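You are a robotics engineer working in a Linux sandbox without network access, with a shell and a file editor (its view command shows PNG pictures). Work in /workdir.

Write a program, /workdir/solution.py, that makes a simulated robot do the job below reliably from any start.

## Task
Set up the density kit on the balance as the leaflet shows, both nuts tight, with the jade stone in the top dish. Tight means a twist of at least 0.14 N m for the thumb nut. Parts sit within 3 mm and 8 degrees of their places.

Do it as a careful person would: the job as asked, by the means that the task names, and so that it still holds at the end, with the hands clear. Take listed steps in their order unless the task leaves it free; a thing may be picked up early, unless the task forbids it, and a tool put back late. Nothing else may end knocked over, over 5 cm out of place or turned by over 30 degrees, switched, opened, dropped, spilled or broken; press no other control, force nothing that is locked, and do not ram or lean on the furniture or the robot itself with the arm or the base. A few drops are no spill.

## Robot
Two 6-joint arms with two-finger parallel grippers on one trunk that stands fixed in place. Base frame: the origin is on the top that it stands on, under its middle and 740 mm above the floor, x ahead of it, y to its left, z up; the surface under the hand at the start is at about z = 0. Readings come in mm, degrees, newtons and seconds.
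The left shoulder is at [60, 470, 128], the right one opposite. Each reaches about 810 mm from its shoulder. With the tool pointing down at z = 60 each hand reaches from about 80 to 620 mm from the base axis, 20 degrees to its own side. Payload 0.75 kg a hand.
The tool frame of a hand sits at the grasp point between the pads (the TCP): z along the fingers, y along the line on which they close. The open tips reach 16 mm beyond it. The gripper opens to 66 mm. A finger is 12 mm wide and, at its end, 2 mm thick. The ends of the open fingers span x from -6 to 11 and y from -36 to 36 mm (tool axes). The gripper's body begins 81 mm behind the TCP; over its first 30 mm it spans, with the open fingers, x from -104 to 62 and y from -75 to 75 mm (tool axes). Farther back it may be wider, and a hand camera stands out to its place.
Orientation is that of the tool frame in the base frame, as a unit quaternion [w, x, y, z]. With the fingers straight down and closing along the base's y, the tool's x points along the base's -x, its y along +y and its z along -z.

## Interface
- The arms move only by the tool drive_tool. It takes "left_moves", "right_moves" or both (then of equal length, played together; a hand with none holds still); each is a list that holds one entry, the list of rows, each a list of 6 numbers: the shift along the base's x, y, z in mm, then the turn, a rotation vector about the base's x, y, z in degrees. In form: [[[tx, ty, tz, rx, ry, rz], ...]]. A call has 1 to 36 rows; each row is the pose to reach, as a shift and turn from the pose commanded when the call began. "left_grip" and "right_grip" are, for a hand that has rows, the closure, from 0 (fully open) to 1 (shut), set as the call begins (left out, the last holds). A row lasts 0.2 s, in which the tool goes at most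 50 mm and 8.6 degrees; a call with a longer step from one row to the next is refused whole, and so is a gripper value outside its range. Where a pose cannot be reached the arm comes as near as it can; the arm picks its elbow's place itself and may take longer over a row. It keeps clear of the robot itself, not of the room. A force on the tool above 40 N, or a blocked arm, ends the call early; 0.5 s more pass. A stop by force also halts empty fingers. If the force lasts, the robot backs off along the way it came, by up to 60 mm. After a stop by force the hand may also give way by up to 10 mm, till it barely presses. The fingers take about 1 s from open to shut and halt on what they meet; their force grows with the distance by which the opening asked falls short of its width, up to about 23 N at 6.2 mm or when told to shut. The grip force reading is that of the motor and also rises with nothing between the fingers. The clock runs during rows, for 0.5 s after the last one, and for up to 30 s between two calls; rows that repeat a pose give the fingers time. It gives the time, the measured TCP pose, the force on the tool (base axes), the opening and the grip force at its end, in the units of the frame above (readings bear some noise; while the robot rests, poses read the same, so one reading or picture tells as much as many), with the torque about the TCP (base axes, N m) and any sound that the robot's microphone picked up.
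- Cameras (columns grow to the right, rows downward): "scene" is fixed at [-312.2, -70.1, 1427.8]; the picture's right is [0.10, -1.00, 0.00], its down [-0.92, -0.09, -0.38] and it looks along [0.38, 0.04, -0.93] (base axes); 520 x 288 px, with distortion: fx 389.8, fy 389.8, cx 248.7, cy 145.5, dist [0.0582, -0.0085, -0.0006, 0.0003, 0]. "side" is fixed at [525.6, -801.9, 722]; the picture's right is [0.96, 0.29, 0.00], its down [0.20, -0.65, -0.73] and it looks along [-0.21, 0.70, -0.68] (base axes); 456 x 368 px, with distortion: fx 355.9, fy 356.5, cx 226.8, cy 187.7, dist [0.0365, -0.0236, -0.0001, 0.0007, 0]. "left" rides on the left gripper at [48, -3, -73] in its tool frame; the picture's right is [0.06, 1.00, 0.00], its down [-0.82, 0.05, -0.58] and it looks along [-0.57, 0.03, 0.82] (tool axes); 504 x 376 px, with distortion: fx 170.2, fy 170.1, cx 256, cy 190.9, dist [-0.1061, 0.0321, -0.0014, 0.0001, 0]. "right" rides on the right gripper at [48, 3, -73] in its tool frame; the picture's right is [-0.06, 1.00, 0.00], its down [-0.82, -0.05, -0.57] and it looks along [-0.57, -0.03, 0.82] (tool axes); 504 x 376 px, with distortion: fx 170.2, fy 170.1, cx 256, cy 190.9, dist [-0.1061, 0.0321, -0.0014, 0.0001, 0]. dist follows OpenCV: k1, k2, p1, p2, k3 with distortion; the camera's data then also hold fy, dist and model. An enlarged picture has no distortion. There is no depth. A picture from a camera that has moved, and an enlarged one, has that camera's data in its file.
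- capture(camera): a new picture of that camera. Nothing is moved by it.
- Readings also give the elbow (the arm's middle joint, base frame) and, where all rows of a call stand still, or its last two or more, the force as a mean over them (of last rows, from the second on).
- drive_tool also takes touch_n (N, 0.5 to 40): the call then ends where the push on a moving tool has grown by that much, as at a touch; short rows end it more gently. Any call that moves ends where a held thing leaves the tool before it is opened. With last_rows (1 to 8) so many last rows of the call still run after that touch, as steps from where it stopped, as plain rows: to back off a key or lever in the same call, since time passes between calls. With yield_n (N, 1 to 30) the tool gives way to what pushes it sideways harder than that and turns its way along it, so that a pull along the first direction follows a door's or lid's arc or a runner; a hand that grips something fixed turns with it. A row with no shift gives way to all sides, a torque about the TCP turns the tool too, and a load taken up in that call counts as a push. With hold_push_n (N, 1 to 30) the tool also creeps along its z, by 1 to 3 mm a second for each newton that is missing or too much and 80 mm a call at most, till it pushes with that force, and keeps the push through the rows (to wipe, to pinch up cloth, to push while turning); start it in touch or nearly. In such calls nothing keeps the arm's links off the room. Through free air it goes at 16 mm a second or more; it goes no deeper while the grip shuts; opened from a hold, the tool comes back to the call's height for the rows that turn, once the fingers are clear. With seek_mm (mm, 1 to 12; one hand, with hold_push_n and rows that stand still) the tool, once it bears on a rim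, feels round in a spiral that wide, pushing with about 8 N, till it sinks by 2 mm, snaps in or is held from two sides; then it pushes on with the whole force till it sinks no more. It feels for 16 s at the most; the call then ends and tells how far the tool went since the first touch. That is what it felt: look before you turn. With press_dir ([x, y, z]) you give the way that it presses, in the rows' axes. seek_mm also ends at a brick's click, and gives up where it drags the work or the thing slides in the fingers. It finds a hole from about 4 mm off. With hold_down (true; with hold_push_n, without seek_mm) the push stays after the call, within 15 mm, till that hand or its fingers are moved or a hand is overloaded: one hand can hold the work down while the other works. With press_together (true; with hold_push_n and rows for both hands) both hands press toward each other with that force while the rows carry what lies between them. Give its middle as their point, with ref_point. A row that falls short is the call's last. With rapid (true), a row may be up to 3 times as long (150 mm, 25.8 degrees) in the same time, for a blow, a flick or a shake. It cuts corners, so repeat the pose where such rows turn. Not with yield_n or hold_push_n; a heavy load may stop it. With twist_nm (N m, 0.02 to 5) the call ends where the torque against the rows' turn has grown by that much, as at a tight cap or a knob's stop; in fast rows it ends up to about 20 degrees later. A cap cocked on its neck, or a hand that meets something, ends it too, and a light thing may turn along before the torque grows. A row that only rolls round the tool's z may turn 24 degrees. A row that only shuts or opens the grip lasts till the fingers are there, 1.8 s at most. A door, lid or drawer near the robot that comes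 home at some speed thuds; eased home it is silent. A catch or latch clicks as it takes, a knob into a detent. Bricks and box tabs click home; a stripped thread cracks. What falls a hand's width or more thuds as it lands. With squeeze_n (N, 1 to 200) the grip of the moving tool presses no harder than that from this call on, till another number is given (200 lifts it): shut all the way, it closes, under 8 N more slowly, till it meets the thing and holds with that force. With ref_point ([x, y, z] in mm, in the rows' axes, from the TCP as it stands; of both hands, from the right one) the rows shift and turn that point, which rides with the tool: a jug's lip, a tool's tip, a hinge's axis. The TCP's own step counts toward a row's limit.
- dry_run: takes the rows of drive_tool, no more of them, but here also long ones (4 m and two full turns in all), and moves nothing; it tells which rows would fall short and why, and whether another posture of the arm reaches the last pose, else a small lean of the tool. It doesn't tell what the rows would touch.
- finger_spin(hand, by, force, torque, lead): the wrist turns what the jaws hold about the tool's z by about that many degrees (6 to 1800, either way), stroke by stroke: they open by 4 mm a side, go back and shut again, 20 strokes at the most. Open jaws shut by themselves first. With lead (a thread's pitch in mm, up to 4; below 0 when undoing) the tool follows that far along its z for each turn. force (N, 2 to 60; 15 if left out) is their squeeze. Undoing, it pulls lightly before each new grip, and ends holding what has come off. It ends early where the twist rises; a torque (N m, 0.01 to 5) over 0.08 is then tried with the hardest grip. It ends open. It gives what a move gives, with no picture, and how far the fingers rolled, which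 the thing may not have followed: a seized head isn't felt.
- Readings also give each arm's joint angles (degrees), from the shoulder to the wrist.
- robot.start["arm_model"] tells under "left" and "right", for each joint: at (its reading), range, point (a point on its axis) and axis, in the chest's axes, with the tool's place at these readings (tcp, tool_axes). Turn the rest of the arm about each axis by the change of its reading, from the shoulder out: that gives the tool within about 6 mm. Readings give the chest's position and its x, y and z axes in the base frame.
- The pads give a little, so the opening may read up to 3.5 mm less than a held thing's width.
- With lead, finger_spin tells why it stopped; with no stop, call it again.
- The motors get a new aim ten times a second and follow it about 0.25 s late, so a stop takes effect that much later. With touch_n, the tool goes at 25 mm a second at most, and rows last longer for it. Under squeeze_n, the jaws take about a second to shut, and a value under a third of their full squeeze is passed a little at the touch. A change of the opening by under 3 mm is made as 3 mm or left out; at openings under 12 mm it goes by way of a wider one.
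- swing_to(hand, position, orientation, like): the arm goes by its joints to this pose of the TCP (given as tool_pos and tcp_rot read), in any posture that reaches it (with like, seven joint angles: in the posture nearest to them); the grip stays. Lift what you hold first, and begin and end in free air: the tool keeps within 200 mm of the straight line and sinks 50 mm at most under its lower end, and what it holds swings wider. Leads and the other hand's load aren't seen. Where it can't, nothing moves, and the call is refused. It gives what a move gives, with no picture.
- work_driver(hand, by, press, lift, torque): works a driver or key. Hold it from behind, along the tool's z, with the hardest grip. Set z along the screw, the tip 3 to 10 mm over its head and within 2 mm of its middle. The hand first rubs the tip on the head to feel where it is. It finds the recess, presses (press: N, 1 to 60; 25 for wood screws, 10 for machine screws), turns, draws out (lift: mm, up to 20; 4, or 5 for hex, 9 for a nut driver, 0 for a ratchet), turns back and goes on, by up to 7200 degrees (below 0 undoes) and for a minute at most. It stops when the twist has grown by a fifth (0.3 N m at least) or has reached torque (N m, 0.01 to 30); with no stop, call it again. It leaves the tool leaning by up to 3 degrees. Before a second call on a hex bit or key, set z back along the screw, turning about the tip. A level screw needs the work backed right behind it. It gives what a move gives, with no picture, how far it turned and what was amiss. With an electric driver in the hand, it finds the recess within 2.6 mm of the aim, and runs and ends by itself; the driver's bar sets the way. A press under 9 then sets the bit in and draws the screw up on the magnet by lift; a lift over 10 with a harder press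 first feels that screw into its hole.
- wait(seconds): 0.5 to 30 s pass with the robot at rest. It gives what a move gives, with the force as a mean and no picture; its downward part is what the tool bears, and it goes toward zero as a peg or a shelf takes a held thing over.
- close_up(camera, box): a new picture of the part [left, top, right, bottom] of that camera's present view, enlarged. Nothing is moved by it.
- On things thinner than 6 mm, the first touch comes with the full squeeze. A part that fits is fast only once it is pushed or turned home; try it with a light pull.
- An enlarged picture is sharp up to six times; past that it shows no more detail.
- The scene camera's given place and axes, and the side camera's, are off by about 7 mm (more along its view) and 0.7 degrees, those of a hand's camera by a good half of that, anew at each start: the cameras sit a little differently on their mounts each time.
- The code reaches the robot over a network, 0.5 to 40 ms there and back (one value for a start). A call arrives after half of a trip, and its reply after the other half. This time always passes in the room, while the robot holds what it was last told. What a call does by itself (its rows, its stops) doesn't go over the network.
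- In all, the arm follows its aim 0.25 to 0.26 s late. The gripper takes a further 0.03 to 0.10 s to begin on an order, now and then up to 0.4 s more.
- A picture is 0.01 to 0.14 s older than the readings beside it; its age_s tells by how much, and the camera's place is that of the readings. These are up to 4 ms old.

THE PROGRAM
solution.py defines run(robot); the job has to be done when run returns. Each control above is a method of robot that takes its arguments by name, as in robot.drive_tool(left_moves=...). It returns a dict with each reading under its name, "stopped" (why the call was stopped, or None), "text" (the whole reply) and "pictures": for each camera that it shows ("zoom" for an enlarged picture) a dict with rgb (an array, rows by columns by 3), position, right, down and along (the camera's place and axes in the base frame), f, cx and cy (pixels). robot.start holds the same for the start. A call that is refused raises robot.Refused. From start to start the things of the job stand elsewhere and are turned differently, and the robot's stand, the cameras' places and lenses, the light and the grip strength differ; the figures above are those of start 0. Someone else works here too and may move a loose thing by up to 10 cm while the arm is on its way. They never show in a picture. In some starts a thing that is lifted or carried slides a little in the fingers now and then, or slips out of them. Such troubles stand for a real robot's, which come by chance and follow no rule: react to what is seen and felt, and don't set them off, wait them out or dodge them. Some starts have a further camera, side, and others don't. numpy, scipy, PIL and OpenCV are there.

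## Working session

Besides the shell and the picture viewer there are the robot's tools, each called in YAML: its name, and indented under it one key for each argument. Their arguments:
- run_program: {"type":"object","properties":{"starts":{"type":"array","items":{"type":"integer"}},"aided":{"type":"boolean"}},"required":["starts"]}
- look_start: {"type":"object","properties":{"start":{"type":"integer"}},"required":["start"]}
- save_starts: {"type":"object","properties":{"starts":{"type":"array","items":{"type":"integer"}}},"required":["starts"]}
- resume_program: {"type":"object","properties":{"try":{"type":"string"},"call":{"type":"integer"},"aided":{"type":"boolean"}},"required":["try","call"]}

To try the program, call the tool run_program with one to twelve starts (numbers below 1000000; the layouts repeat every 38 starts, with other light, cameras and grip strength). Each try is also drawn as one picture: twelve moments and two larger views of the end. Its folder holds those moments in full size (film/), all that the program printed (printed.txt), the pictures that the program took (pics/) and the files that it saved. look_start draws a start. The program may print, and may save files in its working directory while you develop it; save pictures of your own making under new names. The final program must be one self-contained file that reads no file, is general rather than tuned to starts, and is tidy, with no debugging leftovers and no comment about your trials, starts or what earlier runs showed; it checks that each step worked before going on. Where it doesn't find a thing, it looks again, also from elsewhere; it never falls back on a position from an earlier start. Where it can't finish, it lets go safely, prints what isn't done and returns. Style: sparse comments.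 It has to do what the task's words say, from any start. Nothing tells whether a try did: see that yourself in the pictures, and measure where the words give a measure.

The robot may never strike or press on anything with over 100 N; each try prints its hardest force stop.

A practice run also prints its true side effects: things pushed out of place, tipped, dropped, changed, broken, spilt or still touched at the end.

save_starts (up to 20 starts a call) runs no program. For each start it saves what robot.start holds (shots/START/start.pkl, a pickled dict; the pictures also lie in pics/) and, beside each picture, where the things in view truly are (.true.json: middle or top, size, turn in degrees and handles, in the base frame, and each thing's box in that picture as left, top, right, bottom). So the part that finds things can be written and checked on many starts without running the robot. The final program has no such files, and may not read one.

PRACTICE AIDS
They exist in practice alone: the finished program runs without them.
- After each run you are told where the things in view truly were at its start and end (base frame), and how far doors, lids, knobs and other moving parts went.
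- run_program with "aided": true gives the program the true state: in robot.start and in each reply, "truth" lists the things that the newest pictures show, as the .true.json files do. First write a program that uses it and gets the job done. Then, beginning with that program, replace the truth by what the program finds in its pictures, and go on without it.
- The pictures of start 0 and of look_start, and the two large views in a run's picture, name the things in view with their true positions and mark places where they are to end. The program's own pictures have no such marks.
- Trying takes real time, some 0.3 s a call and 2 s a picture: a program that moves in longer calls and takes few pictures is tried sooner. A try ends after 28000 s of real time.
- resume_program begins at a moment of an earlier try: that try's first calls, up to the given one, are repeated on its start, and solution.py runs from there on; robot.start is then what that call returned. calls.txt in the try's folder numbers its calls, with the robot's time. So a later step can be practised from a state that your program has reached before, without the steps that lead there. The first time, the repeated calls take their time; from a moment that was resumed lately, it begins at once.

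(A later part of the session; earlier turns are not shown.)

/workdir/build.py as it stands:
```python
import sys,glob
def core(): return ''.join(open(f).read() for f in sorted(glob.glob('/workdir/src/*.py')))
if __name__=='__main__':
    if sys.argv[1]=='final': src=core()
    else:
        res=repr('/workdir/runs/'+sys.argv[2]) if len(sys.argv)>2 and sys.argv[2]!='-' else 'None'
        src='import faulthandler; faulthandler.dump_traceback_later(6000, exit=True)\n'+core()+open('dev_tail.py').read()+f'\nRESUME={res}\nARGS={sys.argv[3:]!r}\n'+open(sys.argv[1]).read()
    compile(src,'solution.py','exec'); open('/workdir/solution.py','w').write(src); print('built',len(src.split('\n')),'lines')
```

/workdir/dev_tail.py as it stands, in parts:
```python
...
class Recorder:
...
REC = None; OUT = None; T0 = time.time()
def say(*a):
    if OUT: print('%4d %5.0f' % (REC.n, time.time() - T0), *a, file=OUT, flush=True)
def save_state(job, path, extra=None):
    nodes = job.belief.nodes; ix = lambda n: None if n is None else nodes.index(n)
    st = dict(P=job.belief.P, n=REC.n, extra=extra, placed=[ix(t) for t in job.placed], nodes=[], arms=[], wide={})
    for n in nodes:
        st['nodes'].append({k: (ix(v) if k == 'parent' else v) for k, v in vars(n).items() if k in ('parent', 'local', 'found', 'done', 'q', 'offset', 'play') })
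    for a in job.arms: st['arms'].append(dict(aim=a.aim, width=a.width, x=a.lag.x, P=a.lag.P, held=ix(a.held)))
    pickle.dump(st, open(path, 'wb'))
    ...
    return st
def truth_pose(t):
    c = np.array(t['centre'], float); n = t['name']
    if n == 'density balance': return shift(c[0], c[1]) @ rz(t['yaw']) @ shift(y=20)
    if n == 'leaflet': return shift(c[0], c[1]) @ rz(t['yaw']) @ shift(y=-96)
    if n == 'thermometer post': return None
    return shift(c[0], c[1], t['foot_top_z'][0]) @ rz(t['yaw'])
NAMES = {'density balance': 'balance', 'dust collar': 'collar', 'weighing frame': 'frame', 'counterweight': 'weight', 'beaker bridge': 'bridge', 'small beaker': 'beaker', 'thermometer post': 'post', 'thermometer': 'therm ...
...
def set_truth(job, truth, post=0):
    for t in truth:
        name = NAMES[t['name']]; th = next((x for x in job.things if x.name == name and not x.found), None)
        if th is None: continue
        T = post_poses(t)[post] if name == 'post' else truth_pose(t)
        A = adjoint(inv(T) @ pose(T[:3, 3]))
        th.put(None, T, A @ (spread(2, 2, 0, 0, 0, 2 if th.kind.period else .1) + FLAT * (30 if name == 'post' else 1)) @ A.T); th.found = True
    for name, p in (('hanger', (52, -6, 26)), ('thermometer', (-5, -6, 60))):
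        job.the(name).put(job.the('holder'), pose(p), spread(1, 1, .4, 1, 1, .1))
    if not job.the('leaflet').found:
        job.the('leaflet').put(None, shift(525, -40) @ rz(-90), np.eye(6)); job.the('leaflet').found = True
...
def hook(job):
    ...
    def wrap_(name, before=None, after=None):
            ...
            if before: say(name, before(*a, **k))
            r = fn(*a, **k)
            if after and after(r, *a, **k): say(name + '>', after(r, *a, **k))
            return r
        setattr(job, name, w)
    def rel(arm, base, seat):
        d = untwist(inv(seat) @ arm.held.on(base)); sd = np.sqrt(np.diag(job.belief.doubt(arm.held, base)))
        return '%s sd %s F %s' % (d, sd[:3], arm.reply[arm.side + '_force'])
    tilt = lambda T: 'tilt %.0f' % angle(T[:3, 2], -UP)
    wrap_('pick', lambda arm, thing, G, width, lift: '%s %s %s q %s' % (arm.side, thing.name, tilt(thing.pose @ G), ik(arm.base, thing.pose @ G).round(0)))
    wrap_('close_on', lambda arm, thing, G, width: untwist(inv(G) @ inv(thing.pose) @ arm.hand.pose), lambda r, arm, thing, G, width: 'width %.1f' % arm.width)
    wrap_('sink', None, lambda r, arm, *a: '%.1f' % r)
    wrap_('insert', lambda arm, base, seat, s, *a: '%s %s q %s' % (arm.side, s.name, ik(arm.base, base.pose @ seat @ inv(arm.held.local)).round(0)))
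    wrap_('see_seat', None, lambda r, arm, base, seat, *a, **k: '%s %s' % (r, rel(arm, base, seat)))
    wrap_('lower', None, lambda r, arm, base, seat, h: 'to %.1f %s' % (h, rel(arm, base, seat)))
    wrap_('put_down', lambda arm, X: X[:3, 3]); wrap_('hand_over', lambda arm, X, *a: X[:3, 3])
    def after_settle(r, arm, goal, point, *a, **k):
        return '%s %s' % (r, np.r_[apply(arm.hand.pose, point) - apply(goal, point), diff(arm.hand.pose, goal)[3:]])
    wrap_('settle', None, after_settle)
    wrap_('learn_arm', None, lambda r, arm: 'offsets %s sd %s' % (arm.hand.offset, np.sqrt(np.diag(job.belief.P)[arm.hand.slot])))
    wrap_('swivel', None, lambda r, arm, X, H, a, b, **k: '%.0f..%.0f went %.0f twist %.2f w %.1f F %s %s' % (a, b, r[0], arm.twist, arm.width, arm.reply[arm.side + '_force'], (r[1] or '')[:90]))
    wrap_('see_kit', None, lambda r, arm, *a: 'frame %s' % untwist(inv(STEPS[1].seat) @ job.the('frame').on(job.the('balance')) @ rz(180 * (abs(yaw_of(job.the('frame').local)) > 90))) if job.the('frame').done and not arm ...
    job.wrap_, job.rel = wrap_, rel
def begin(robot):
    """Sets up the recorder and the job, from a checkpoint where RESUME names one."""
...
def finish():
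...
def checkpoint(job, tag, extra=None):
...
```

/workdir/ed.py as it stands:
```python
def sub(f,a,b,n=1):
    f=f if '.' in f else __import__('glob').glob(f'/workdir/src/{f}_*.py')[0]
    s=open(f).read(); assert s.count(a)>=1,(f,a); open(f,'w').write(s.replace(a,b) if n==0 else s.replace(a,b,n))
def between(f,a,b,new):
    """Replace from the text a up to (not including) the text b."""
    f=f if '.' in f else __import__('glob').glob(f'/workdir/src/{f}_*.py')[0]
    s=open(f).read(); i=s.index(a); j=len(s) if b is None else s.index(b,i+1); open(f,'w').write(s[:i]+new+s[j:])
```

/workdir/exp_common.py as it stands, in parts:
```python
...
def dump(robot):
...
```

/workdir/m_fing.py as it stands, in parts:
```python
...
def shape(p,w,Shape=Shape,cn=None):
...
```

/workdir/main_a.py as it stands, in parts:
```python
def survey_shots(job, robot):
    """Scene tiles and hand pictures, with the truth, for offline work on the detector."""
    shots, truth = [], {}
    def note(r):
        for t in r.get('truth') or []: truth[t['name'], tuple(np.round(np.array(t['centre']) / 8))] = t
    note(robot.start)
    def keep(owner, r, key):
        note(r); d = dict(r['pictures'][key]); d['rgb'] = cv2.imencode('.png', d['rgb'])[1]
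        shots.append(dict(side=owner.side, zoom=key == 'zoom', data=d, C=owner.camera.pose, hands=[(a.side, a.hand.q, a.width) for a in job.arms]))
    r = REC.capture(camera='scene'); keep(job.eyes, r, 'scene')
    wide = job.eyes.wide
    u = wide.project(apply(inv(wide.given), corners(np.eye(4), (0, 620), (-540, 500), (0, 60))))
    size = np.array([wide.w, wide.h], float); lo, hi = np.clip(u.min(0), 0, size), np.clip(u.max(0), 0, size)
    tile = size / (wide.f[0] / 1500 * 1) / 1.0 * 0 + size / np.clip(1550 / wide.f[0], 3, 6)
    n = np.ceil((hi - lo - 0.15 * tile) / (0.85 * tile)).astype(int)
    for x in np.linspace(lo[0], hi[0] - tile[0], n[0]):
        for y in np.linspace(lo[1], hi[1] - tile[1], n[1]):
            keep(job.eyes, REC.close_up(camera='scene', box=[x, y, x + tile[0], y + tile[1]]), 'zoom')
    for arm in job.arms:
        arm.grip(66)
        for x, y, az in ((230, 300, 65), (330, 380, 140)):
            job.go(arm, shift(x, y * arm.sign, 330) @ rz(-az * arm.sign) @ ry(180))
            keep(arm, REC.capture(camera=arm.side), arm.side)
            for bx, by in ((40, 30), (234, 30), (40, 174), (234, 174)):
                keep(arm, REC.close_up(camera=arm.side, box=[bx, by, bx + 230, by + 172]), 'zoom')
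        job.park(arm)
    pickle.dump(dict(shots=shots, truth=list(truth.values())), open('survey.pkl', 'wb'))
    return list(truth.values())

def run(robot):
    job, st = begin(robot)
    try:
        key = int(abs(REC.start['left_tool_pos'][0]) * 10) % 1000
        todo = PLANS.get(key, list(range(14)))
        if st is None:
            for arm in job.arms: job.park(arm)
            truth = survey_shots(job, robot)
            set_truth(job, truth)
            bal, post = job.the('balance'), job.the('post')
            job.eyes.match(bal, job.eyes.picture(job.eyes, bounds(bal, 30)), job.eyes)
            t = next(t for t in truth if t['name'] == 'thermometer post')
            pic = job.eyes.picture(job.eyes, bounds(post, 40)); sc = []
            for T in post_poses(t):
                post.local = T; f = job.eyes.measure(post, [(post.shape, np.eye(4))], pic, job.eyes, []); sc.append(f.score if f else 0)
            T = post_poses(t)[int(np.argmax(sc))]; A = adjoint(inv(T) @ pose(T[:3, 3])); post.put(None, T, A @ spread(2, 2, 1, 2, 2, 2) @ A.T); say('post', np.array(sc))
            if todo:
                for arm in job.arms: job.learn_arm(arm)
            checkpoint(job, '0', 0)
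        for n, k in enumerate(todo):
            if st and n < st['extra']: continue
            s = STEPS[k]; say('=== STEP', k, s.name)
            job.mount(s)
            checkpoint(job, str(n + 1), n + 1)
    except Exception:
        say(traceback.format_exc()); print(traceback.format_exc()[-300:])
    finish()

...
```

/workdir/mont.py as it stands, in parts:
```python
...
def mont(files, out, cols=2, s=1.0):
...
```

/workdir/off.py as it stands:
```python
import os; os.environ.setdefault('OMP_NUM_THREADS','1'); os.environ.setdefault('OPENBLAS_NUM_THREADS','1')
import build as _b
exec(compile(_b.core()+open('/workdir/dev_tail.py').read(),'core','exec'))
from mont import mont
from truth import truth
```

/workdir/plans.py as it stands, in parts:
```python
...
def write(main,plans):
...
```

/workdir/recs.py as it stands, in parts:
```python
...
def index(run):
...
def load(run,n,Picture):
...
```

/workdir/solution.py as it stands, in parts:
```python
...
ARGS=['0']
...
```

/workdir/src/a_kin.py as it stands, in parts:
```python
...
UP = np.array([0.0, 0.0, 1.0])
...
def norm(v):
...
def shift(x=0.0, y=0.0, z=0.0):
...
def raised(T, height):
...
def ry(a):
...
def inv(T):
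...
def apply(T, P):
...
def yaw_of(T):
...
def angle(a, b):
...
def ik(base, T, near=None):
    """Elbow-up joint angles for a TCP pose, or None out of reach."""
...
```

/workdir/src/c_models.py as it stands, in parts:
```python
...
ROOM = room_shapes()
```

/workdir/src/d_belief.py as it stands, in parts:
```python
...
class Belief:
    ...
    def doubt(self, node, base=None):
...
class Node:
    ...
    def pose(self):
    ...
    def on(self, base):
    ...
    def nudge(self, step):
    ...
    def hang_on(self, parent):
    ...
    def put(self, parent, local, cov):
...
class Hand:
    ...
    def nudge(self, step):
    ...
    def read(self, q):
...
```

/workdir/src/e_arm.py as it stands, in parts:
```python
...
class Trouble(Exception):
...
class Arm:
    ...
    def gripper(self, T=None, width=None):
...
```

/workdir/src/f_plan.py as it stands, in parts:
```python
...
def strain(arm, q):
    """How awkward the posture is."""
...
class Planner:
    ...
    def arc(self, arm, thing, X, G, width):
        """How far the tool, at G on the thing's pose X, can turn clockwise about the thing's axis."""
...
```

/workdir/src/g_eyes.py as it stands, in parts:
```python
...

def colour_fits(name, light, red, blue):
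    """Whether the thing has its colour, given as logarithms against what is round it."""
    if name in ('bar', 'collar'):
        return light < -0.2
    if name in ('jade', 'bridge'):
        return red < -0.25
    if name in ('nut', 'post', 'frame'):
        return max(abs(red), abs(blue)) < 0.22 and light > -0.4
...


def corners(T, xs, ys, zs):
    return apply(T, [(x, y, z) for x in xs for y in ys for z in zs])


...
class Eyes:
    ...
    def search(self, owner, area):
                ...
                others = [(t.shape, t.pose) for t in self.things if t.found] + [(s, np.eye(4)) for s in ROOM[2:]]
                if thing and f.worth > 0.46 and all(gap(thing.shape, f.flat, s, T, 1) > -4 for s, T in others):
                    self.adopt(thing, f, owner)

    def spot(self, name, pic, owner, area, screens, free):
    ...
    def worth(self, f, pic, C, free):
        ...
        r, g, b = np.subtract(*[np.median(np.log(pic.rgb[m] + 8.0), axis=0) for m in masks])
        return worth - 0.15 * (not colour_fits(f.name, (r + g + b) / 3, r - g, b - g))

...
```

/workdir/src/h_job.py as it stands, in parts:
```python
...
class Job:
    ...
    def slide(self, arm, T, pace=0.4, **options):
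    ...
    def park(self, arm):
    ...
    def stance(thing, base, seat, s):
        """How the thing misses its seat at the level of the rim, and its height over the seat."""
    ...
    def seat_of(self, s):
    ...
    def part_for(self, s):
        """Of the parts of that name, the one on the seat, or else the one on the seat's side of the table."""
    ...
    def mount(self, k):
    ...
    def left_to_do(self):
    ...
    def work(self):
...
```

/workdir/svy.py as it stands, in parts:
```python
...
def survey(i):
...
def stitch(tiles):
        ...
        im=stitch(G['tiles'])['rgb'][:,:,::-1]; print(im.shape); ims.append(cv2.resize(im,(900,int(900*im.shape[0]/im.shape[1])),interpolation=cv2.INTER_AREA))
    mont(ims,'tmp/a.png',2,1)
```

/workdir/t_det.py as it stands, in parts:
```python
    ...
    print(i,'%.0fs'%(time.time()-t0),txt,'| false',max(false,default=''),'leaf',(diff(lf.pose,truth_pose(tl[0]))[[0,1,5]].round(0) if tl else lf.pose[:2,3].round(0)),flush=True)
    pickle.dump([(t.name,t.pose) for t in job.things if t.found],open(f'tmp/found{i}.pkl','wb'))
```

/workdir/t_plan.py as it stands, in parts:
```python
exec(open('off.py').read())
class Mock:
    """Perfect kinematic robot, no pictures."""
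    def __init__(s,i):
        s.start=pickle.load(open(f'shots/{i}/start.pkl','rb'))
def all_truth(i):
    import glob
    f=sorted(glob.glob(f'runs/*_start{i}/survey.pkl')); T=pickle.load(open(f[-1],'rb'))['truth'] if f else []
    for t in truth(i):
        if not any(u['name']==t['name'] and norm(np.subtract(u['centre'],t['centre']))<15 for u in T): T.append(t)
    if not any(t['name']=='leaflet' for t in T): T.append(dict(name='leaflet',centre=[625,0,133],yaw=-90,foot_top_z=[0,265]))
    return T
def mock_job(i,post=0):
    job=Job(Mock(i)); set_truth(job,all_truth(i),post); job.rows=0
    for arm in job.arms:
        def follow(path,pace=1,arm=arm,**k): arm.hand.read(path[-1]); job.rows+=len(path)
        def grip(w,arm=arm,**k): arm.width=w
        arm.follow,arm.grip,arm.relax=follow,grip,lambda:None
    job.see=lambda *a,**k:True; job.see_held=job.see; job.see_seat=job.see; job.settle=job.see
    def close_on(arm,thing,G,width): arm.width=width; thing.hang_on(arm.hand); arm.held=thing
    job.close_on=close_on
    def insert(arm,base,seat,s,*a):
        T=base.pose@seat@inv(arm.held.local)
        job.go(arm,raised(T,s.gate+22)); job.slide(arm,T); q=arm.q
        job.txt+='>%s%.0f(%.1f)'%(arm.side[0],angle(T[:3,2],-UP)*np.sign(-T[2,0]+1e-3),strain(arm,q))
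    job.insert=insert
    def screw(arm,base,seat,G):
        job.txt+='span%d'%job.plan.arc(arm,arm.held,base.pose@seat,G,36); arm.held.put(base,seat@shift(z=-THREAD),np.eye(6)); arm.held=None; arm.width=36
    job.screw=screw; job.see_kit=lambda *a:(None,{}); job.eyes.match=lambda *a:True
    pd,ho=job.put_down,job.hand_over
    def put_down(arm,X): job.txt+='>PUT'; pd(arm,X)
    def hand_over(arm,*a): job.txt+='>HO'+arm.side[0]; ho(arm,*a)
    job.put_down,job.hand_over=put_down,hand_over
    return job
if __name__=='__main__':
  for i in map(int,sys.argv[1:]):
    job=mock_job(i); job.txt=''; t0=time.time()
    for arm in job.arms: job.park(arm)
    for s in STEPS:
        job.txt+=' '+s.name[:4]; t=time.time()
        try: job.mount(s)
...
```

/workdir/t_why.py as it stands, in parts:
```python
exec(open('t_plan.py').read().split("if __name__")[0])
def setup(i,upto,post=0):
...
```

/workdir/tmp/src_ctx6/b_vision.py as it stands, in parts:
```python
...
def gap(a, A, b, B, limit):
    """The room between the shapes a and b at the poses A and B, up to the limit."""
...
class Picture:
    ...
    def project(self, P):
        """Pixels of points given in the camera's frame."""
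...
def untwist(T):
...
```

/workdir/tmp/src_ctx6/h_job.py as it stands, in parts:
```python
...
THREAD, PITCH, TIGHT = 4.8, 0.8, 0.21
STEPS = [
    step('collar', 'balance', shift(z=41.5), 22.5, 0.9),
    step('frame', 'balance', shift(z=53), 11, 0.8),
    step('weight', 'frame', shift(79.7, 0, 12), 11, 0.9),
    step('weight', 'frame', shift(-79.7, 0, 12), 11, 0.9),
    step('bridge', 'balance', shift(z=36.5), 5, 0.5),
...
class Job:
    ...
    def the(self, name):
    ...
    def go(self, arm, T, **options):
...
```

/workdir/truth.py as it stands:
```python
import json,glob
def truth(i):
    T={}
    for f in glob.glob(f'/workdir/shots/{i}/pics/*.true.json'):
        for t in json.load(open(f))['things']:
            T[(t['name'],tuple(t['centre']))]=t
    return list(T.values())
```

```bash
cd /workdir && cat > t_show.py <<'E'
from svy import *
ims=[]
for i in map(int,sys.argv[1:]):
    S=survey(i); pic=Picture(stitch(S['groups'][0]['tiles'])); im=pic.rgb[:,:,::-1].copy(); B=inv(pic.given)
    for n,T in pickle.load(open(f'tmp/found{i}.pkl','rb')):
        u=pic.project(apply(B,T[:3,3])); cv2.putText(im,n[:3],(int(u[0])+12,int(u[1])),0,.5,(0,0,255),1,cv2.LINE_AA)
    print(i,[(NAMES[t['name']],[int(a) for a in t['centre'][:2]]) for t in S['truth'] if NAMES[t['name']] in('jade','post','nut','collar','dish')], [(n,T[:2,3].round(0)) for n,T in pickle.load(open(f'tmp/found{i}.pkl','rb')) if n=='jade'])
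    ims.append(cv2.resize(im,(960,int(960*im.shape[0]/im.shape[1])),interpolation=cv2.INTER_AREA))
mont(ims,'tmp/a.png',2,1)
E
python3 t_show.py 4 5 13 16 | cut -c1-330
```

```text
4 [('collar', [206, -449]), ('post', [258, -315]), ('dish', [543, -359]), ('jade', [525, 237]), ('nut', [359, -289]), ('nut', [185, -354])] [('jade', array([ 338., -299.]))]
5 [('collar', [119, -329]), ('post', [485, -380]), ('dish', [311, -266]), ('jade', [160, 96]), ('nut', [117, -215]), ('nut', [210, -289])] [('jade', array([155.,  93.]))]
13 [('collar', [150, 0]), ('post', [218, -276]), ('dish', [306, -206]), ('jade', [116, 209]), ('nut', [204, -432]), ('nut', [370, -214])] [('jade', array([120., 207.]))]
16 [('collar', [388, -96]), ('post', [521, -361]), ('dish', [346, -442]), ('jade', [146, 116]), ('nut', [463, -417]), ('nut', [237, -454])] []
```

View /workdir/tmp/a.png

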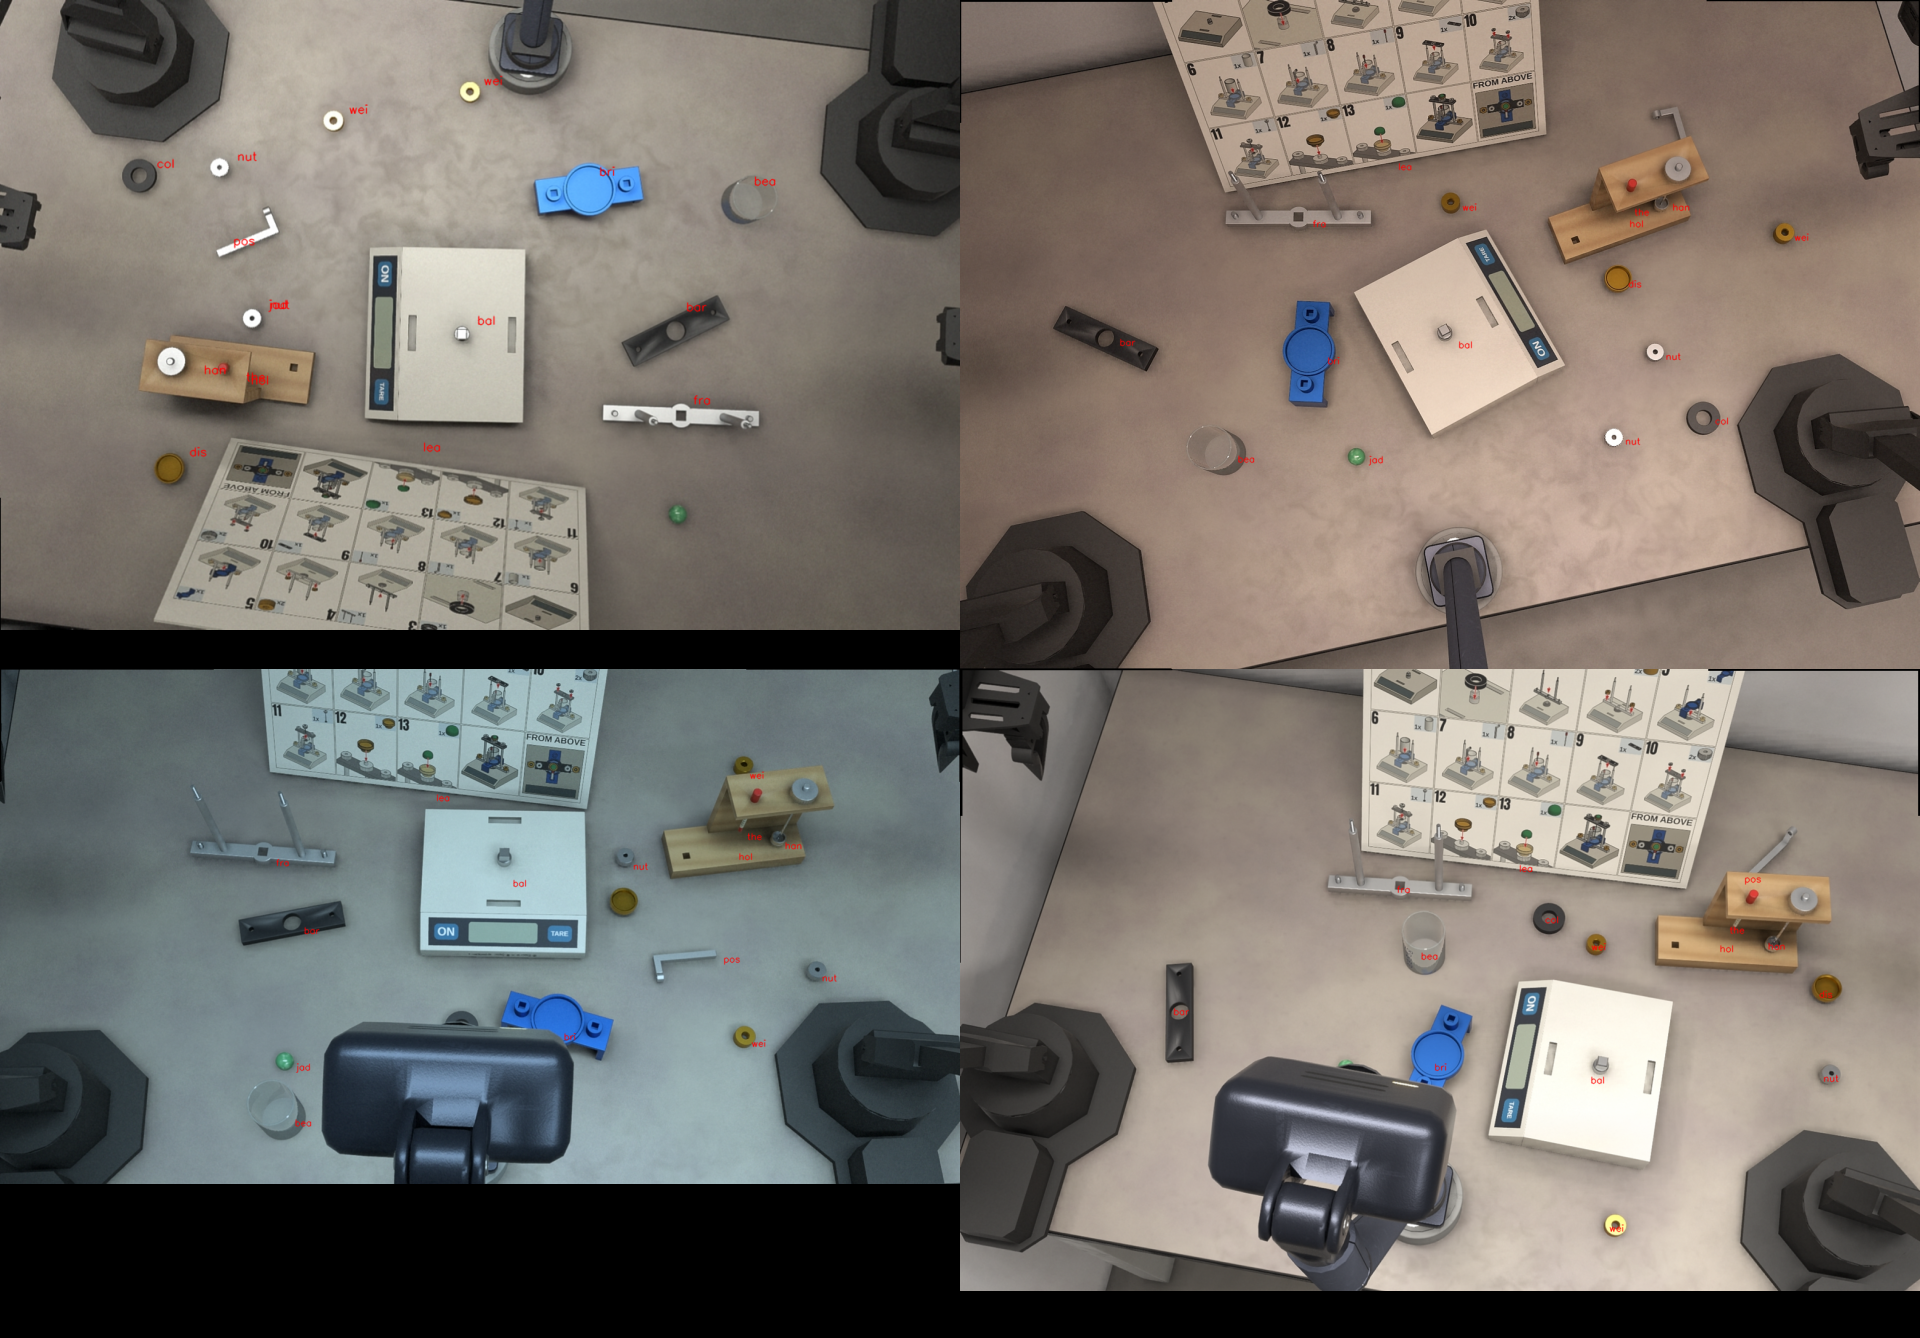

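```bash
cd /workdir && python3 - <<'E'
from off import *
rows=[r for f in __import__('glob').glob('tmp/det*.pkl') for r in pickle.load(open(f,'rb'))]
for n in('weight','dish','nut','post','jade'):
    A=np.array([[r['a'].mean(),r['a'][0]-r['a'][1],r['a'][2]-r['a'][1]] for r in rows if r['name']==n and r['ok'] and r['score']>.55])
    print(n,len(A),'min',A.min(0),'max',A.max(0))
    if n in('weight','dish'): print('   ',[tuple(a.round(1)) for a in A[np.argsort(-A[:,2])][:8]].__repr__().replace('np.float64',''))
print([(r['i'],round(r['score'],2),r['count'],r['c'][:2].round(0).tolist(),r['a'].mean().round(2),r['b'].mean().round(2)) for r in rows if r['name']=='post' and not r['ok'] and r['score']>.52].__repr__().replace('np.float64',''))
E
```

```text
weight 43 min [-0.68 -0.1  -0.98] max [0.46 0.21 0.07]
    [((0.5), (-0.1), (0.1)), ((0.4), (-0.0), (0.0)), ((0.4), (-0.0), (-0.2)), ((0.3), (-0.0), (-0.2)), ((0.2), (-0.1), (-0.4)), ((0.4), (-0.0), (-0.6)), ((0.2), (0.1), (-0.6)), ((0.2), (0.0), (-0.6))]
dish 22 min [-0.79 -0.03 -1.  ] max [0.46 0.23 0.  ]
    [((0.5), (-0.0), (0.0)), ((0.3), (-0.0), (-0.5)), ((0.2), (0.1), (-0.7)), ((0.2), (0.1), (-0.7)), ((0.2), (0.1), (-0.9)), ((-0.5), (0.2), (-0.9)), ((-0.5), (0.2), (-0.9)), ((-0.3), (0.2), (-0.9))]
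nut 40 min [-0.21 -0.14 -0.02] max [0.65 0.01 0.09]
post 34 min [ 0.09 -0.07 -0.02] max [0.55 0.01 0.08]
jade 12 min [-0.34 -0.58 -0.3 ] max [-0.15 -0.53 -0.26]
[(11, 0.54, 102, [21.0, 31.0], (-0.05), (-0.2)), (11, 0.54, 121, [7.0, 7.0], (-0.16), (-0.21)), (12, 0.57, 130, [-8.0, 2.0], (-0.09), (-0.17)), (12, 0.56, 144, [-16.0, -37.0], (-0.03), (-0.07)), (17, 0.57, 131, [21.0, -12.0], (-0.12), (-0.12)), (18, 0.56, 106, [-4.0, -37.0], (-0.09), (0.01)), (1, 0.57, 93, [3.0, 11.0], (-0.32), (-0.38)), (1, 0.53, 119, [3.0, 29.0], (-0.26), (-0.27)), (1, 0.53, 113, [26.0, 19.0], (-0.24), (-0.05)), (2, 0.56, 117, [22.0, 3.0], (-0.31), (-0.02)), (2, 0.53, 116, [0.0, -20.0], (-0.44), (0.03)), (2, 0.53, 119, [0.0, 19.0], (-0.01), (-0.18)), (4, 0.71, 34, [426.0, -7.0], (-0.82), (-0.25)), (4, 0.58, 27, [444.0, -54.0], (-0.86), (-0.26)), (4, 0.56, 26, [441.0, -18.0], (-0.84), (-0.25)), (5, 0.54, 106, [-1.0, 19.0], (-0.1), (-0.17)), (5, 0.54, 111, [-17.0, 45.0], (0.1), (-0.32)), (5, 0.54, 112, [31.0, 7.0], (-0.09), (0.0)), (6, 0.56, 66, [21.0, -3.0], (-0.04), (-0.1)), (8, 0.59, 105, [-12.0, -19.0], (-0.04), (-0.11)), (8, 0.54, 129, [-12.0, 16.0], (-0.05), (-0.26)), (9, 0.57, 119, [19.0, 9.0], (-0.26), (-0.11))]
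```

```bash
cd /workdir && cat > tmp/e3.py <<'E'
from ed import *
between('g','def colour_fits','\n\ndef corners','''def colour_doubt(name, light, red, blue):
    """How much the colour, given as logarithms against what is round the thing, speaks against its name."""
    if name in ('bar', 'collar'):
        return 0.25 * (light > -0.2)
    if name in ('jade', 'bridge'):
        return 0.45 * (red > -0.25)
    if name in ('nut', 'post', 'frame'):
        return 0.2 * (max(abs(red), abs(blue)) > 0.22 or light < -0.4)
    if name in ('weight', 'dish'):
        return 0.2 * (red < -0.25 or blue > -0.35 and light < 0.1)
    return 0
''')
sub('g',"0.15 * (not colour_fits(f.name, (r + g + b) / 3, r - g, b - g))","colour_doubt(f.name, (r + g + b) / 3, r - g, b - g)")
sub('g',"""                if thing and f.worth > 0.46 and all(gap(thing.shape, f.flat, s, T, 1) > -4 for s, T in others):
                    self.adopt(thing, f, owner)
""","""                if thing and f.worth > 0.47:
                    flat = raised(f.flat, 1)
                    if all(gap(thing.shape, flat, s, T, 1) > -3 and norm((T - flat)[:3, 3]) > 15 for s, T in others):
                        self.adopt(thing, f, owner)
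""")
# ---- dev
between('dev_tail.py','def save_state','def truth_pose','''JOBKEYS = ('ready', 'inspected')
def save_state(job, path, extra=None):
    nodes = job.belief.nodes; ix = lambda n: None if n is None else nodes.index(n)
    st = dict(P=job.belief.P, n=REC.n, extra=extra, placed={k: ix(t) for k, t in job.placed.items()}, nodes=[], arms=[], job={k: getattr(job, k) for k in JOBKEYS}, last=job.arms.index(job.last))
    for n in nodes:
        st['nodes'].append({k: (ix(v) if k == 'parent' else v) for k, v in vars(n).items() if k in ('parent', 'local', 'located', 'turned', 'tight', 'q', 'offset', 'play') })
    for a in job.arms: st['arms'].append(dict(x=a.lag.x, P=a.lag.P, held=ix(a.held), plain={k: getattr(a, k) for k in ('aim', 'width', 'known', 'held_width', 'unseen', 'reply') if k != 'reply'}))
    pickle.dump(st, open(path, 'wb'))
def load_state(job, path):
    st = pickle.load(open(path, 'rb')); nodes = job.belief.nodes; job.belief.P = st['P']
    for n, d in zip(nodes, st['nodes']):
        for k, v in d.items(): setattr(n, k, (None if v is None else nodes[v]) if k == 'parent' else v)
    for a, d in zip(job.arms, st['arms']):
        a.lag.x, a.lag.P, a.held = d['x'], d['P'], None if d['held'] is None else nodes[d['held']]; vars(a).update(d['plain'])
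        a.hand.nudge(np.zeros(len(st['P'])))
    job.placed = {k: nodes[i] for k, i in st['placed'].items()}; vars(job).update(st['job']); job.last = job.arms[st['last']]
    return st
''')
sub('dev_tail.py',"th = next((x for x in job.things if x.name == name and not x.found), None)","th = next((x for x in job.things if x.name == name and not x.located), None)")
sub('dev_tail.py',"th.found = True","th.located = True")
between('dev_tail.py',"    for name, p in (('hanger'","SHOW = ","")
between('dev_tail.py',"    def rel(arm, base, seat):","    tilt = lambda",'''    def rel(arm, base, seat, s):
        miss, h = job.stance(arm.held, base, seat, s); T = inv(seat) @ arm.held.on(base); sd = np.sqrt(np.diag(job.belief.doubt(arm.held, base)))
        return 'miss %s h %.1f yaw %.1f tilt %.1f sd %s F %s%s' % (miss[:2], h, miss[5], angle(T[:3, 2], UP), sd[:3].round(1), arm.reply[arm.side + '_force'], ' UNSEEN' * bool(arm.unseen))
''')
between('dev_tail.py',"    wrap_('see_seat'","    wrap_('put_down'",'''    wrap_('see_seat', None, lambda r, arm, base, seat, s, *a, **k: '%s%s' % (rel(arm, base, seat, s), '' if r else ' NOKIT'))
    wrap_('lose', lambda t: t.name); wrap_('stow', lambda arm: arm.held.name); wrap_('look_down', lambda arm, p: '%s %s' % (arm.side, np.round(p))); wrap_('find_again', lambda arm, t: t.name); wrap_('regrip', lambda *a: '')
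    wrap_('confirm', None, lambda r, arm, t, s, *a: '%s %s' % (t.name, untwist(inv(job.seat_of(s)[1]) @ t.on(job.seat_of(s)[0])).round(1)))
    adopt, search, attempt, advance = job.eyes.adopt, job.eyes.search, job.attempt, job.advance
    def adopt_(t, f, owner): adopt(t, f, owner); say('  FOUND', t.name, owner.side, '%.2f' % f.worth, t.pose[:3, 3].round(0), 'yaw %.0f' % yaw_of(t.pose))
    def search_(owner, area): search(owner, area); say('searched', owner.side, 'missing', [t.name for t in job.things if not t.found])
    def attempt_(action):
        def act():
            try: action()
            except Exception as e:
                tb = traceback.extract_tb(sys.exc_info()[2]); say('TROUBLE', repr(e)[:170], '<'.join(f.name for f in tb[::-1] if f.name not in ('w', 'act', 'moving', 'advance_')))
                if not isinstance(e, Trouble): say(traceback.format_exc())
                raise
        return attempt(act)
    def advance_():
        todo = job.left_to_do(); tag = '%d_%d' % (todo[0] if todo else 14, REC.n)
        if job.ready: checkpoint(job, tag); say('=== STEP', (todo[0], STEPS[todo[0]].name) if todo else 'inspect', 'clock', REC.clock)
        if job.ready and todo and todo[0] >= STOP_AT: job.inspected = True; return
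        advance()
    job.eyes.adopt, job.eyes.search, job.attempt, job.advance = adopt_, search_, attempt_, advance_
''')
sub('dev_tail.py',"if job.the('frame').done and not arm.held","if 1 in job.placed and not arm.held")
between('dev_tail.py',"def survey_shots",None,"STOP_AT = 99\n")
open('main_a.py','w').write('''
def run(robot):
    global STOP_AT
    job, st = begin(robot)
    if ARGS: STOP_AT = int(ARGS[0]) or 99
    try:
        job.work()
    except Exception:
        say(traceback.format_exc()); print(traceback.format_exc()[-300:])
    print('left', job.left_to_do(), 'clock', REC.clock)
    finish()
''')
open('t_plan.py','w').write('''exec(open('off.py').read())
import glob
class Mock:
    """Perfect kinematic robot, no pictures."""
    Refused=KeyError
    def __init__(s,i): s.start=pickle.load(open(f'shots/{i}/start.pkl','rb'))
def all_truth(i):
    f=sorted(glob.glob(f'runs/*_start{i}/survey.pkl')); T=pickle.load(open(f[-1],'rb'))['truth'] if f else []
    for t in truth(i):
        if not any(u['name']==t['name'] and norm(np.subtract(u['centre'],t['centre']))<15 for u in T): T.append(t)
    return T
def mock_job(i,post=0):
    job=Job(Mock(i)); set_truth(job,all_truth(i),post); job.rows=0; job.txt=''
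    F=dict(pickle.load(open(f'tmp/found{i}.pkl','rb')))
    d=(job.the('balance').pose-F['balance'])[:3,3]
    for n in ('leaflet','post'):
        t=job.the(n)
        if n in F and (n=='post' or not t.found): t.put(None,pose(d)@F[n],np.eye(6)); t.located=True
    for arm in job.arms:
        def follow(path,pace=1,arm=arm,**k): arm.hand.read(path[-1]); job.rows+=len(path)
        def grip(w,arm=arm,**k): arm.width=w
        def meets(T,arm=arm): return norm((T[:3,3]-arm.base)[:2])<235 and T[2,3]<125 and min(gap(s,S,ROOM[3],np.eye(4),99) for s,S in arm.gripper(T,10)[:1])<24
        arm.follow,arm.grip,arm.relax,arm.meets_itself=follow,grip,lambda:None,meets
    job.see=lambda *a,**k:True; job.see_held=job.see; job.see_seat=job.see; job.settle=job.see; job.confirm=job.see
    def close_on(arm,thing,G,width): arm.width=arm.held_width=width; thing.hang_on(arm.hand); arm.held=thing
    job.close_on=close_on
    def insert(arm,base,seat,s,*a):
        T=base.pose@seat@inv(arm.held.local)
        job.go(arm,raised(T,s.gate+22)); job.slide(arm,T); q=arm.q
        job.txt+='>%s%.0f(%.1f)'%(arm.side[0],angle(T[:3,2],-UP)*np.sign(-T[2,0]+1e-3),strain(arm,q))
    job.insert=insert
    def screw(arm,base,seat,G):
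        job.txt+='span%d'%job.plan.arc(arm,arm.held,base.pose@seat,G,36); arm.held.put(base,seat@shift(z=-THREAD),np.eye(6)); arm.held=None; arm.width=36; job.slide(arm,raised(arm.hand.pose,30))
    job.screw=screw; job.see_kit=lambda *a:(None,{}); job.eyes.match=lambda *a:True
    pd,ho=job.put_down,job.hand_over
    def put_down(arm,X): job.txt+='>PUT'; pd(arm,X)
    def hand_over(arm,*a): job.txt+='>HO'+arm.side[0]; ho(arm,*a)
    job.put_down,job.hand_over=put_down,hand_over
    return job
if __name__=='__main__':
  for i in map(int,sys.argv[1:]):
    job=mock_job(i); t0=time.time()
    for arm in job.arms: job.park(arm)
    for k,s in enumerate(STEPS):
        job.txt+=' '+s.name[:3]; t=time.time(); th=job.part_for(s)
        try:
            if not th.found: raise Trouble('nopose')
            job.mount(k)
        except Trouble as e:
            job.txt+='!!!'+str(e)+' %s'%th.pose[:2,3].round(0)
            for a in job.arms: a.held=None; a.hand.read(ik(a.base,shift(300,480*a.sign-20,300)@ry(175)))
            th.put(*job.seat_of(s),np.eye(6)); th.located=True; job.placed[k]=th
        if time.time()-t>15: job.txt+='[%.0fs]'%(time.time()-t)
    print(i,'%.0fs'%(time.time()-t0),job.txt,flush=True)
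''')
E
PYTHONPATH=. python3 tmp/e3.py && (python3 t_plan.py 0 1 2 3 4 5 6 7 8 9 > tmp/o1.txt 2>&1 &) ; timeout 560 python3 t_plan.py 10 11 12 13 14 15 16 17 18 19 > tmp/o2.txt 2>&1; sleep 5; cat tmp/o1.txt tmp/o2.txt | sed 's/(0\.[0-9])//g' | cut -c1-330
```

```text
0 13s  bal 0.80 hol 0.70 lea 0.74 col 0.80 fra 0.66 wei 0.62 wei 0.58 bri 0.74 bea 0.69 pos 0.69 bar 0.79 nut 0.60 nut 0.60 dis 0.63 jad 0.66 | false (0.5, 'post') leaf [520. -45.]
1 21s  bal 0.77 hol 0.71 lea 0.67 col 0.82 fra 0.66 wei 0.73 wei 0.71 bri 0.66 bea 0.63 pos 0.72 bar 0.81 nut 0.61 nut 0.58 dis 0.49 jad 0.82 | false (0.49, 'post') leaf [525. -45.]
2 25s  bal 0.73 hol 0.75 lea 0.62 col 0.81 fra 0.68 wei 0.74 wei 0.72 bri 0.69 bea 0.63 pos 0.62 bar 0.84 nut 0.59 nut 0.57 dis 0.66 jad 0.62 | false (0.58, 'post') leaf [-2.  7.  1.]
3 23s  bal 0.72 hol 0.72 lea 0.53 col 0.81 fra 0.72 wei 0.74 wei 0.52 bri 0.65 bea 0.67 pos 0.71 bar 0.80 nut 0.66 nut 0.64 dis 0.57 jad 0.79 | false (0.52, 'post') leaf [  6. -10.   0.]
4 14s  bal 0.79 hol 0.68 lea 0.69 col 0.80 fra 0.75 wei 0.80 wei 0.79 bri 0.71 bea 0.55 pos 0.73 bar 0.70 nut 0.71 nut 0.71 dis 0.58 jad 0.75/BAD567 | false (0.44, 'holder') leaf [-21.  -8.   0.]
5 22s  bal 0.79 hol 0.75 lea 0.64 col 0.86 fra 0.70 wei 0.73 wei 0.58 bri 0.72 bea 0.68 MISS-post bar 0.85 nut 0.77 nut 0.76 dis 0.68 jad 0.85 | false (0.55, 'post') leaf [523. -11.]
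6 16s  bal 0.79 hol 0.67 lea 0.56 col 0.82 fra 0.71 wei 0.76 wei 0.62 bri 0.71 bea 0.65 pos 0.82 bar 0.83 nut 0.74 nut 0.57 dis 0.80 jad 0.82 | false (0.55, 'post') leaf [446.  93.]
7 24s  bal 0.80 hol 0.70 lea 0.53 col 0.84 fra 0.74 wei 0.73 wei 0.73 bri 0.70 bea 0.68 pos 0.67 bar 0.82 nut 0.70 nut 0.69 dis 0.74 jad 0.66 | false (0.48, 'post') leaf [-3. -0. -0.]
8 24s  bal 0.72 hol 0.70 lea 0.69 col 0.77 fra 0.66 wei 0.73 wei 0.73 bri 0.67 bea 0.68 pos 0.80 bar 0.81 nut 0.67 MISS-nut dis 0.63 jad 0.74/BAD323 | false (0.52, 'post') leaf [-5. -1.  0.]
9 23s  bal 0.74 hol 0.67 lea 0.65 col 0.82 fra 0.62 wei 0.74 wei 0.70 bri 0.71 bea 0.61 pos 0.66 bar 0.83 nut 0.71 nut 0.59 dis 0.58 jad 0.78 | false (0.55, 'post') leaf [519.  81.]
Traceback (most recent call last):
  File "/workdir/t_plan.py", line 41, in <module>
    try: job.mount(s)
         ~~~~~~~~~^^^
  File "core", line 2147, in mount
TypeError: list indices must be integers or slices, not types.SimpleNamespaceTraceback (most recent call last):
  File "/workdir/tmp/e3.py", line 70, in <module>
    between('dev_tail.py',"def survey_shots",None,"STOP_AT = 99\n")
    ~~~~~~~^^^^^^^^^^^^^^^^^^^^^^^^^^^^^^^^^^^^^^^^^^^^^^^^^^^^^^^^
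  File "/workdir/ed.py", line 7, in between
    s=open(f).read(); i=s.index(a); j=len(s) if b is None else s.index(b,i+1); open(f,'w').write(s[:i]+new+s[j:])
                        ~~~~~~~^^^
ValueError: substring not found
```

```bash
cd /workdir && cp main_a.py tmp/main_survey.py && echo "STOP_AT = 99" >> dev_tail.py && python3 - <<'E'
s=open('/workdir/tmp/e3.py').read(); exec(s[s.index("open('main_a.py'"):])
E
(python3 t_plan.py 0 1 2 3 4 5 6 7 8 9 > tmp/o1.txt 2>&1 &) ; timeout 560 python3 t_plan.py 10 11 12 13 14 15 16 17 18 19 > tmp/o2.txt 2>&1; sleep 5; cat tmp/o1.txt tmp/o2.txt | sed 's/(0\.[0-9])//g' | cut -c1-330
```

```text
0 28s  col>r40 fra>l30 wei>l40 wei>r40 bri>r20 bea>r0 pos>HOr>l40 the>r20 bar>l30 nut>r12span160 nut>r0span290 han>r30 dis>r10 jad>r30
1 40s  col>r10 fra>l10 wei>PUT>l40 wei>r40 bri>l10 bea!!!the left arm finds no clear way [125. 241.] pos>HOr>l0 the>r20 bar>l10 nut>r12span165 nut>r37span220 han>r30 dis>r40 jad>l20
2 47s  col>r10 fra>l20 wei>r50 wei>r40 bri>l20 bea>r5 pos>PUT>HOr>l40 the>r20 bar>r30 nut>r18span150 nut>r-0span295 han>r30 dis>r-35 jad>l30
3 49s  col>r10 fra>l30 wei>r40 wei>r40 bri>l20 bea>PUT>r0 pos>HOl>r20 the>r20 bar>PUT>r20 nut>r0span295 nut>r18span145 han>r30 dis>r20 jad>r20
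4 48s  col>r-10 fra>l20 wei>l40 wei>l50 bri>l10 bea>PUT>r0 pos>PUT>HOl>r20 the>r20 bar>PUT>r20 nut>r0span290 nut>r37span135 han>r30 dis>r20 jad>l30
5 48s  col>r-10 fra>l20 wei>r50 wei>r40 bri>l10 bea>l5 pos>PUT>HOl>r20 the>r20 bar>PUT>r30 nut>r12span160 nut>r0span290 han>r30 dis>r30 jad>r10
6 32s  col>r20 fra>l10 wei>l40 wei>r40 bri>l10 bea>l5 pos!!!no grip brings the post to its place [ 325. -284.] the>r20 bar>l20 nut>r37span135 nut>r-10span290 han>r30 dis>r20 jad>l20
7 37s  col>r10 fra>l30 wei>PUT>l40 wei>r-35(1.7) bri>l20 bea>PUT>r-0 pos>HOr>l30 the>r20 bar>l40 nut>r24span125 nut>r-0span290 han>r30 dis>r40 jad>l40
8 45s  col>r10 fra>l40 wei>r40 wei>r50 bri>l30 bea>PUT>r0 pos>PUT>HOr>l30 the>r20 bar>PUT>r20 nut>r-10span285 nut>r18span145 han>r30 dis>r40 jad>l40
9 29s  col>l20 fra>l10 wei>l40 wei>r40 bri>l10 bea>l0 pos>HOr>l10 the>r40 bar>l10 nut>l0span290 nut>r30span115 han>r50 dis>r40 jad>l20
10 49s  col>l20 fra>l20 wei>r40 wei>l50 bri>l10 bea>PUT>r0 pos>PUT>HOr>l20 the>r20 bar>PUT>r20 nut>r-10span200 nut>r18span270 han>r20 dis>r20 jad>l30
11 40s  col>r10 fra>l10 wei>r40 wei>PUT>l40 bri>l10 bea>l0 pos>HOr>l20 the>r40 bar>l20 nut>l30span175 nut>r37span105 han>r40 dis>l40 jad>l20
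12 31s  col>l20 fra>l20 wei>l40 wei>r40 bri>l10 bea>l10 pos>HOr>l30 the>r30 bar>l30 nut>l24span145 nut>r0span290 han>r30 dis>r20 jad>l30
13 45s  col>r10 fra>l30 wei>PUT>l40 wei>r40 bri>r10 bea>PUT>r0 pos>HOr>l40 the>r20 bar>l30 nut>r30span135 nut>r6span275 han>r30 dis>r20 jad>r40
14 39s  col>r10 fra>l20 wei>l40 wei>r40 bri>l20 bea!!!the left arm finds no clear way [100. 217.] pos>HOr>l30 the>r20 bar>l20 nut>r24span160 nut>r18span265 han>r30 dis>r20 jad>l30
15 42s  col>r10 fra>l30 wei>l40 wei>r40 bri>r10 bea>PUT>r5 pos>HOr>l40 the>r30 bar>l40 nut>r37span105 nut>r12span155 han>r40 dis>r30 jad>r40
16 47s  col>r10 fra>l40 wei>r-35 wei>r-35 bri>r10 bea>r5 pos>HOr>l30 the>r20 bar>PUT>r20 nut>r0span295 nut>r-10span285 han>r20 dis>r40 jad>r20
17 42s  col>r20 fra>l10 wei>l40 wei>r40 bri>l10 bea>PUT>l0 pos>HOl>r20 the>r20 bar>l10 nut>l24span235 nut>r0span290 han>r30 dis>l20 jad>l10
18 31s  col>r10 fra>l30 wei>r50 wei>r-35 bri!!!the left arm finds no clear way [266. 361.] bea>PUT>r0 pos>HOl>r10 the>r20 bar>l30 nut>r-10span295 nut>r0span285 han>r20 dis>r-35 jad>r30
19 38s  col>r10 fra>l30 wei>PUT>l40 wei>r40 bri>r10 bea>PUT>r-0 pos>HOl>r20 the>r20 bar>l40 nut>r12span155 nut>r6span290 han>r30 dis>r20 jad>l40
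```

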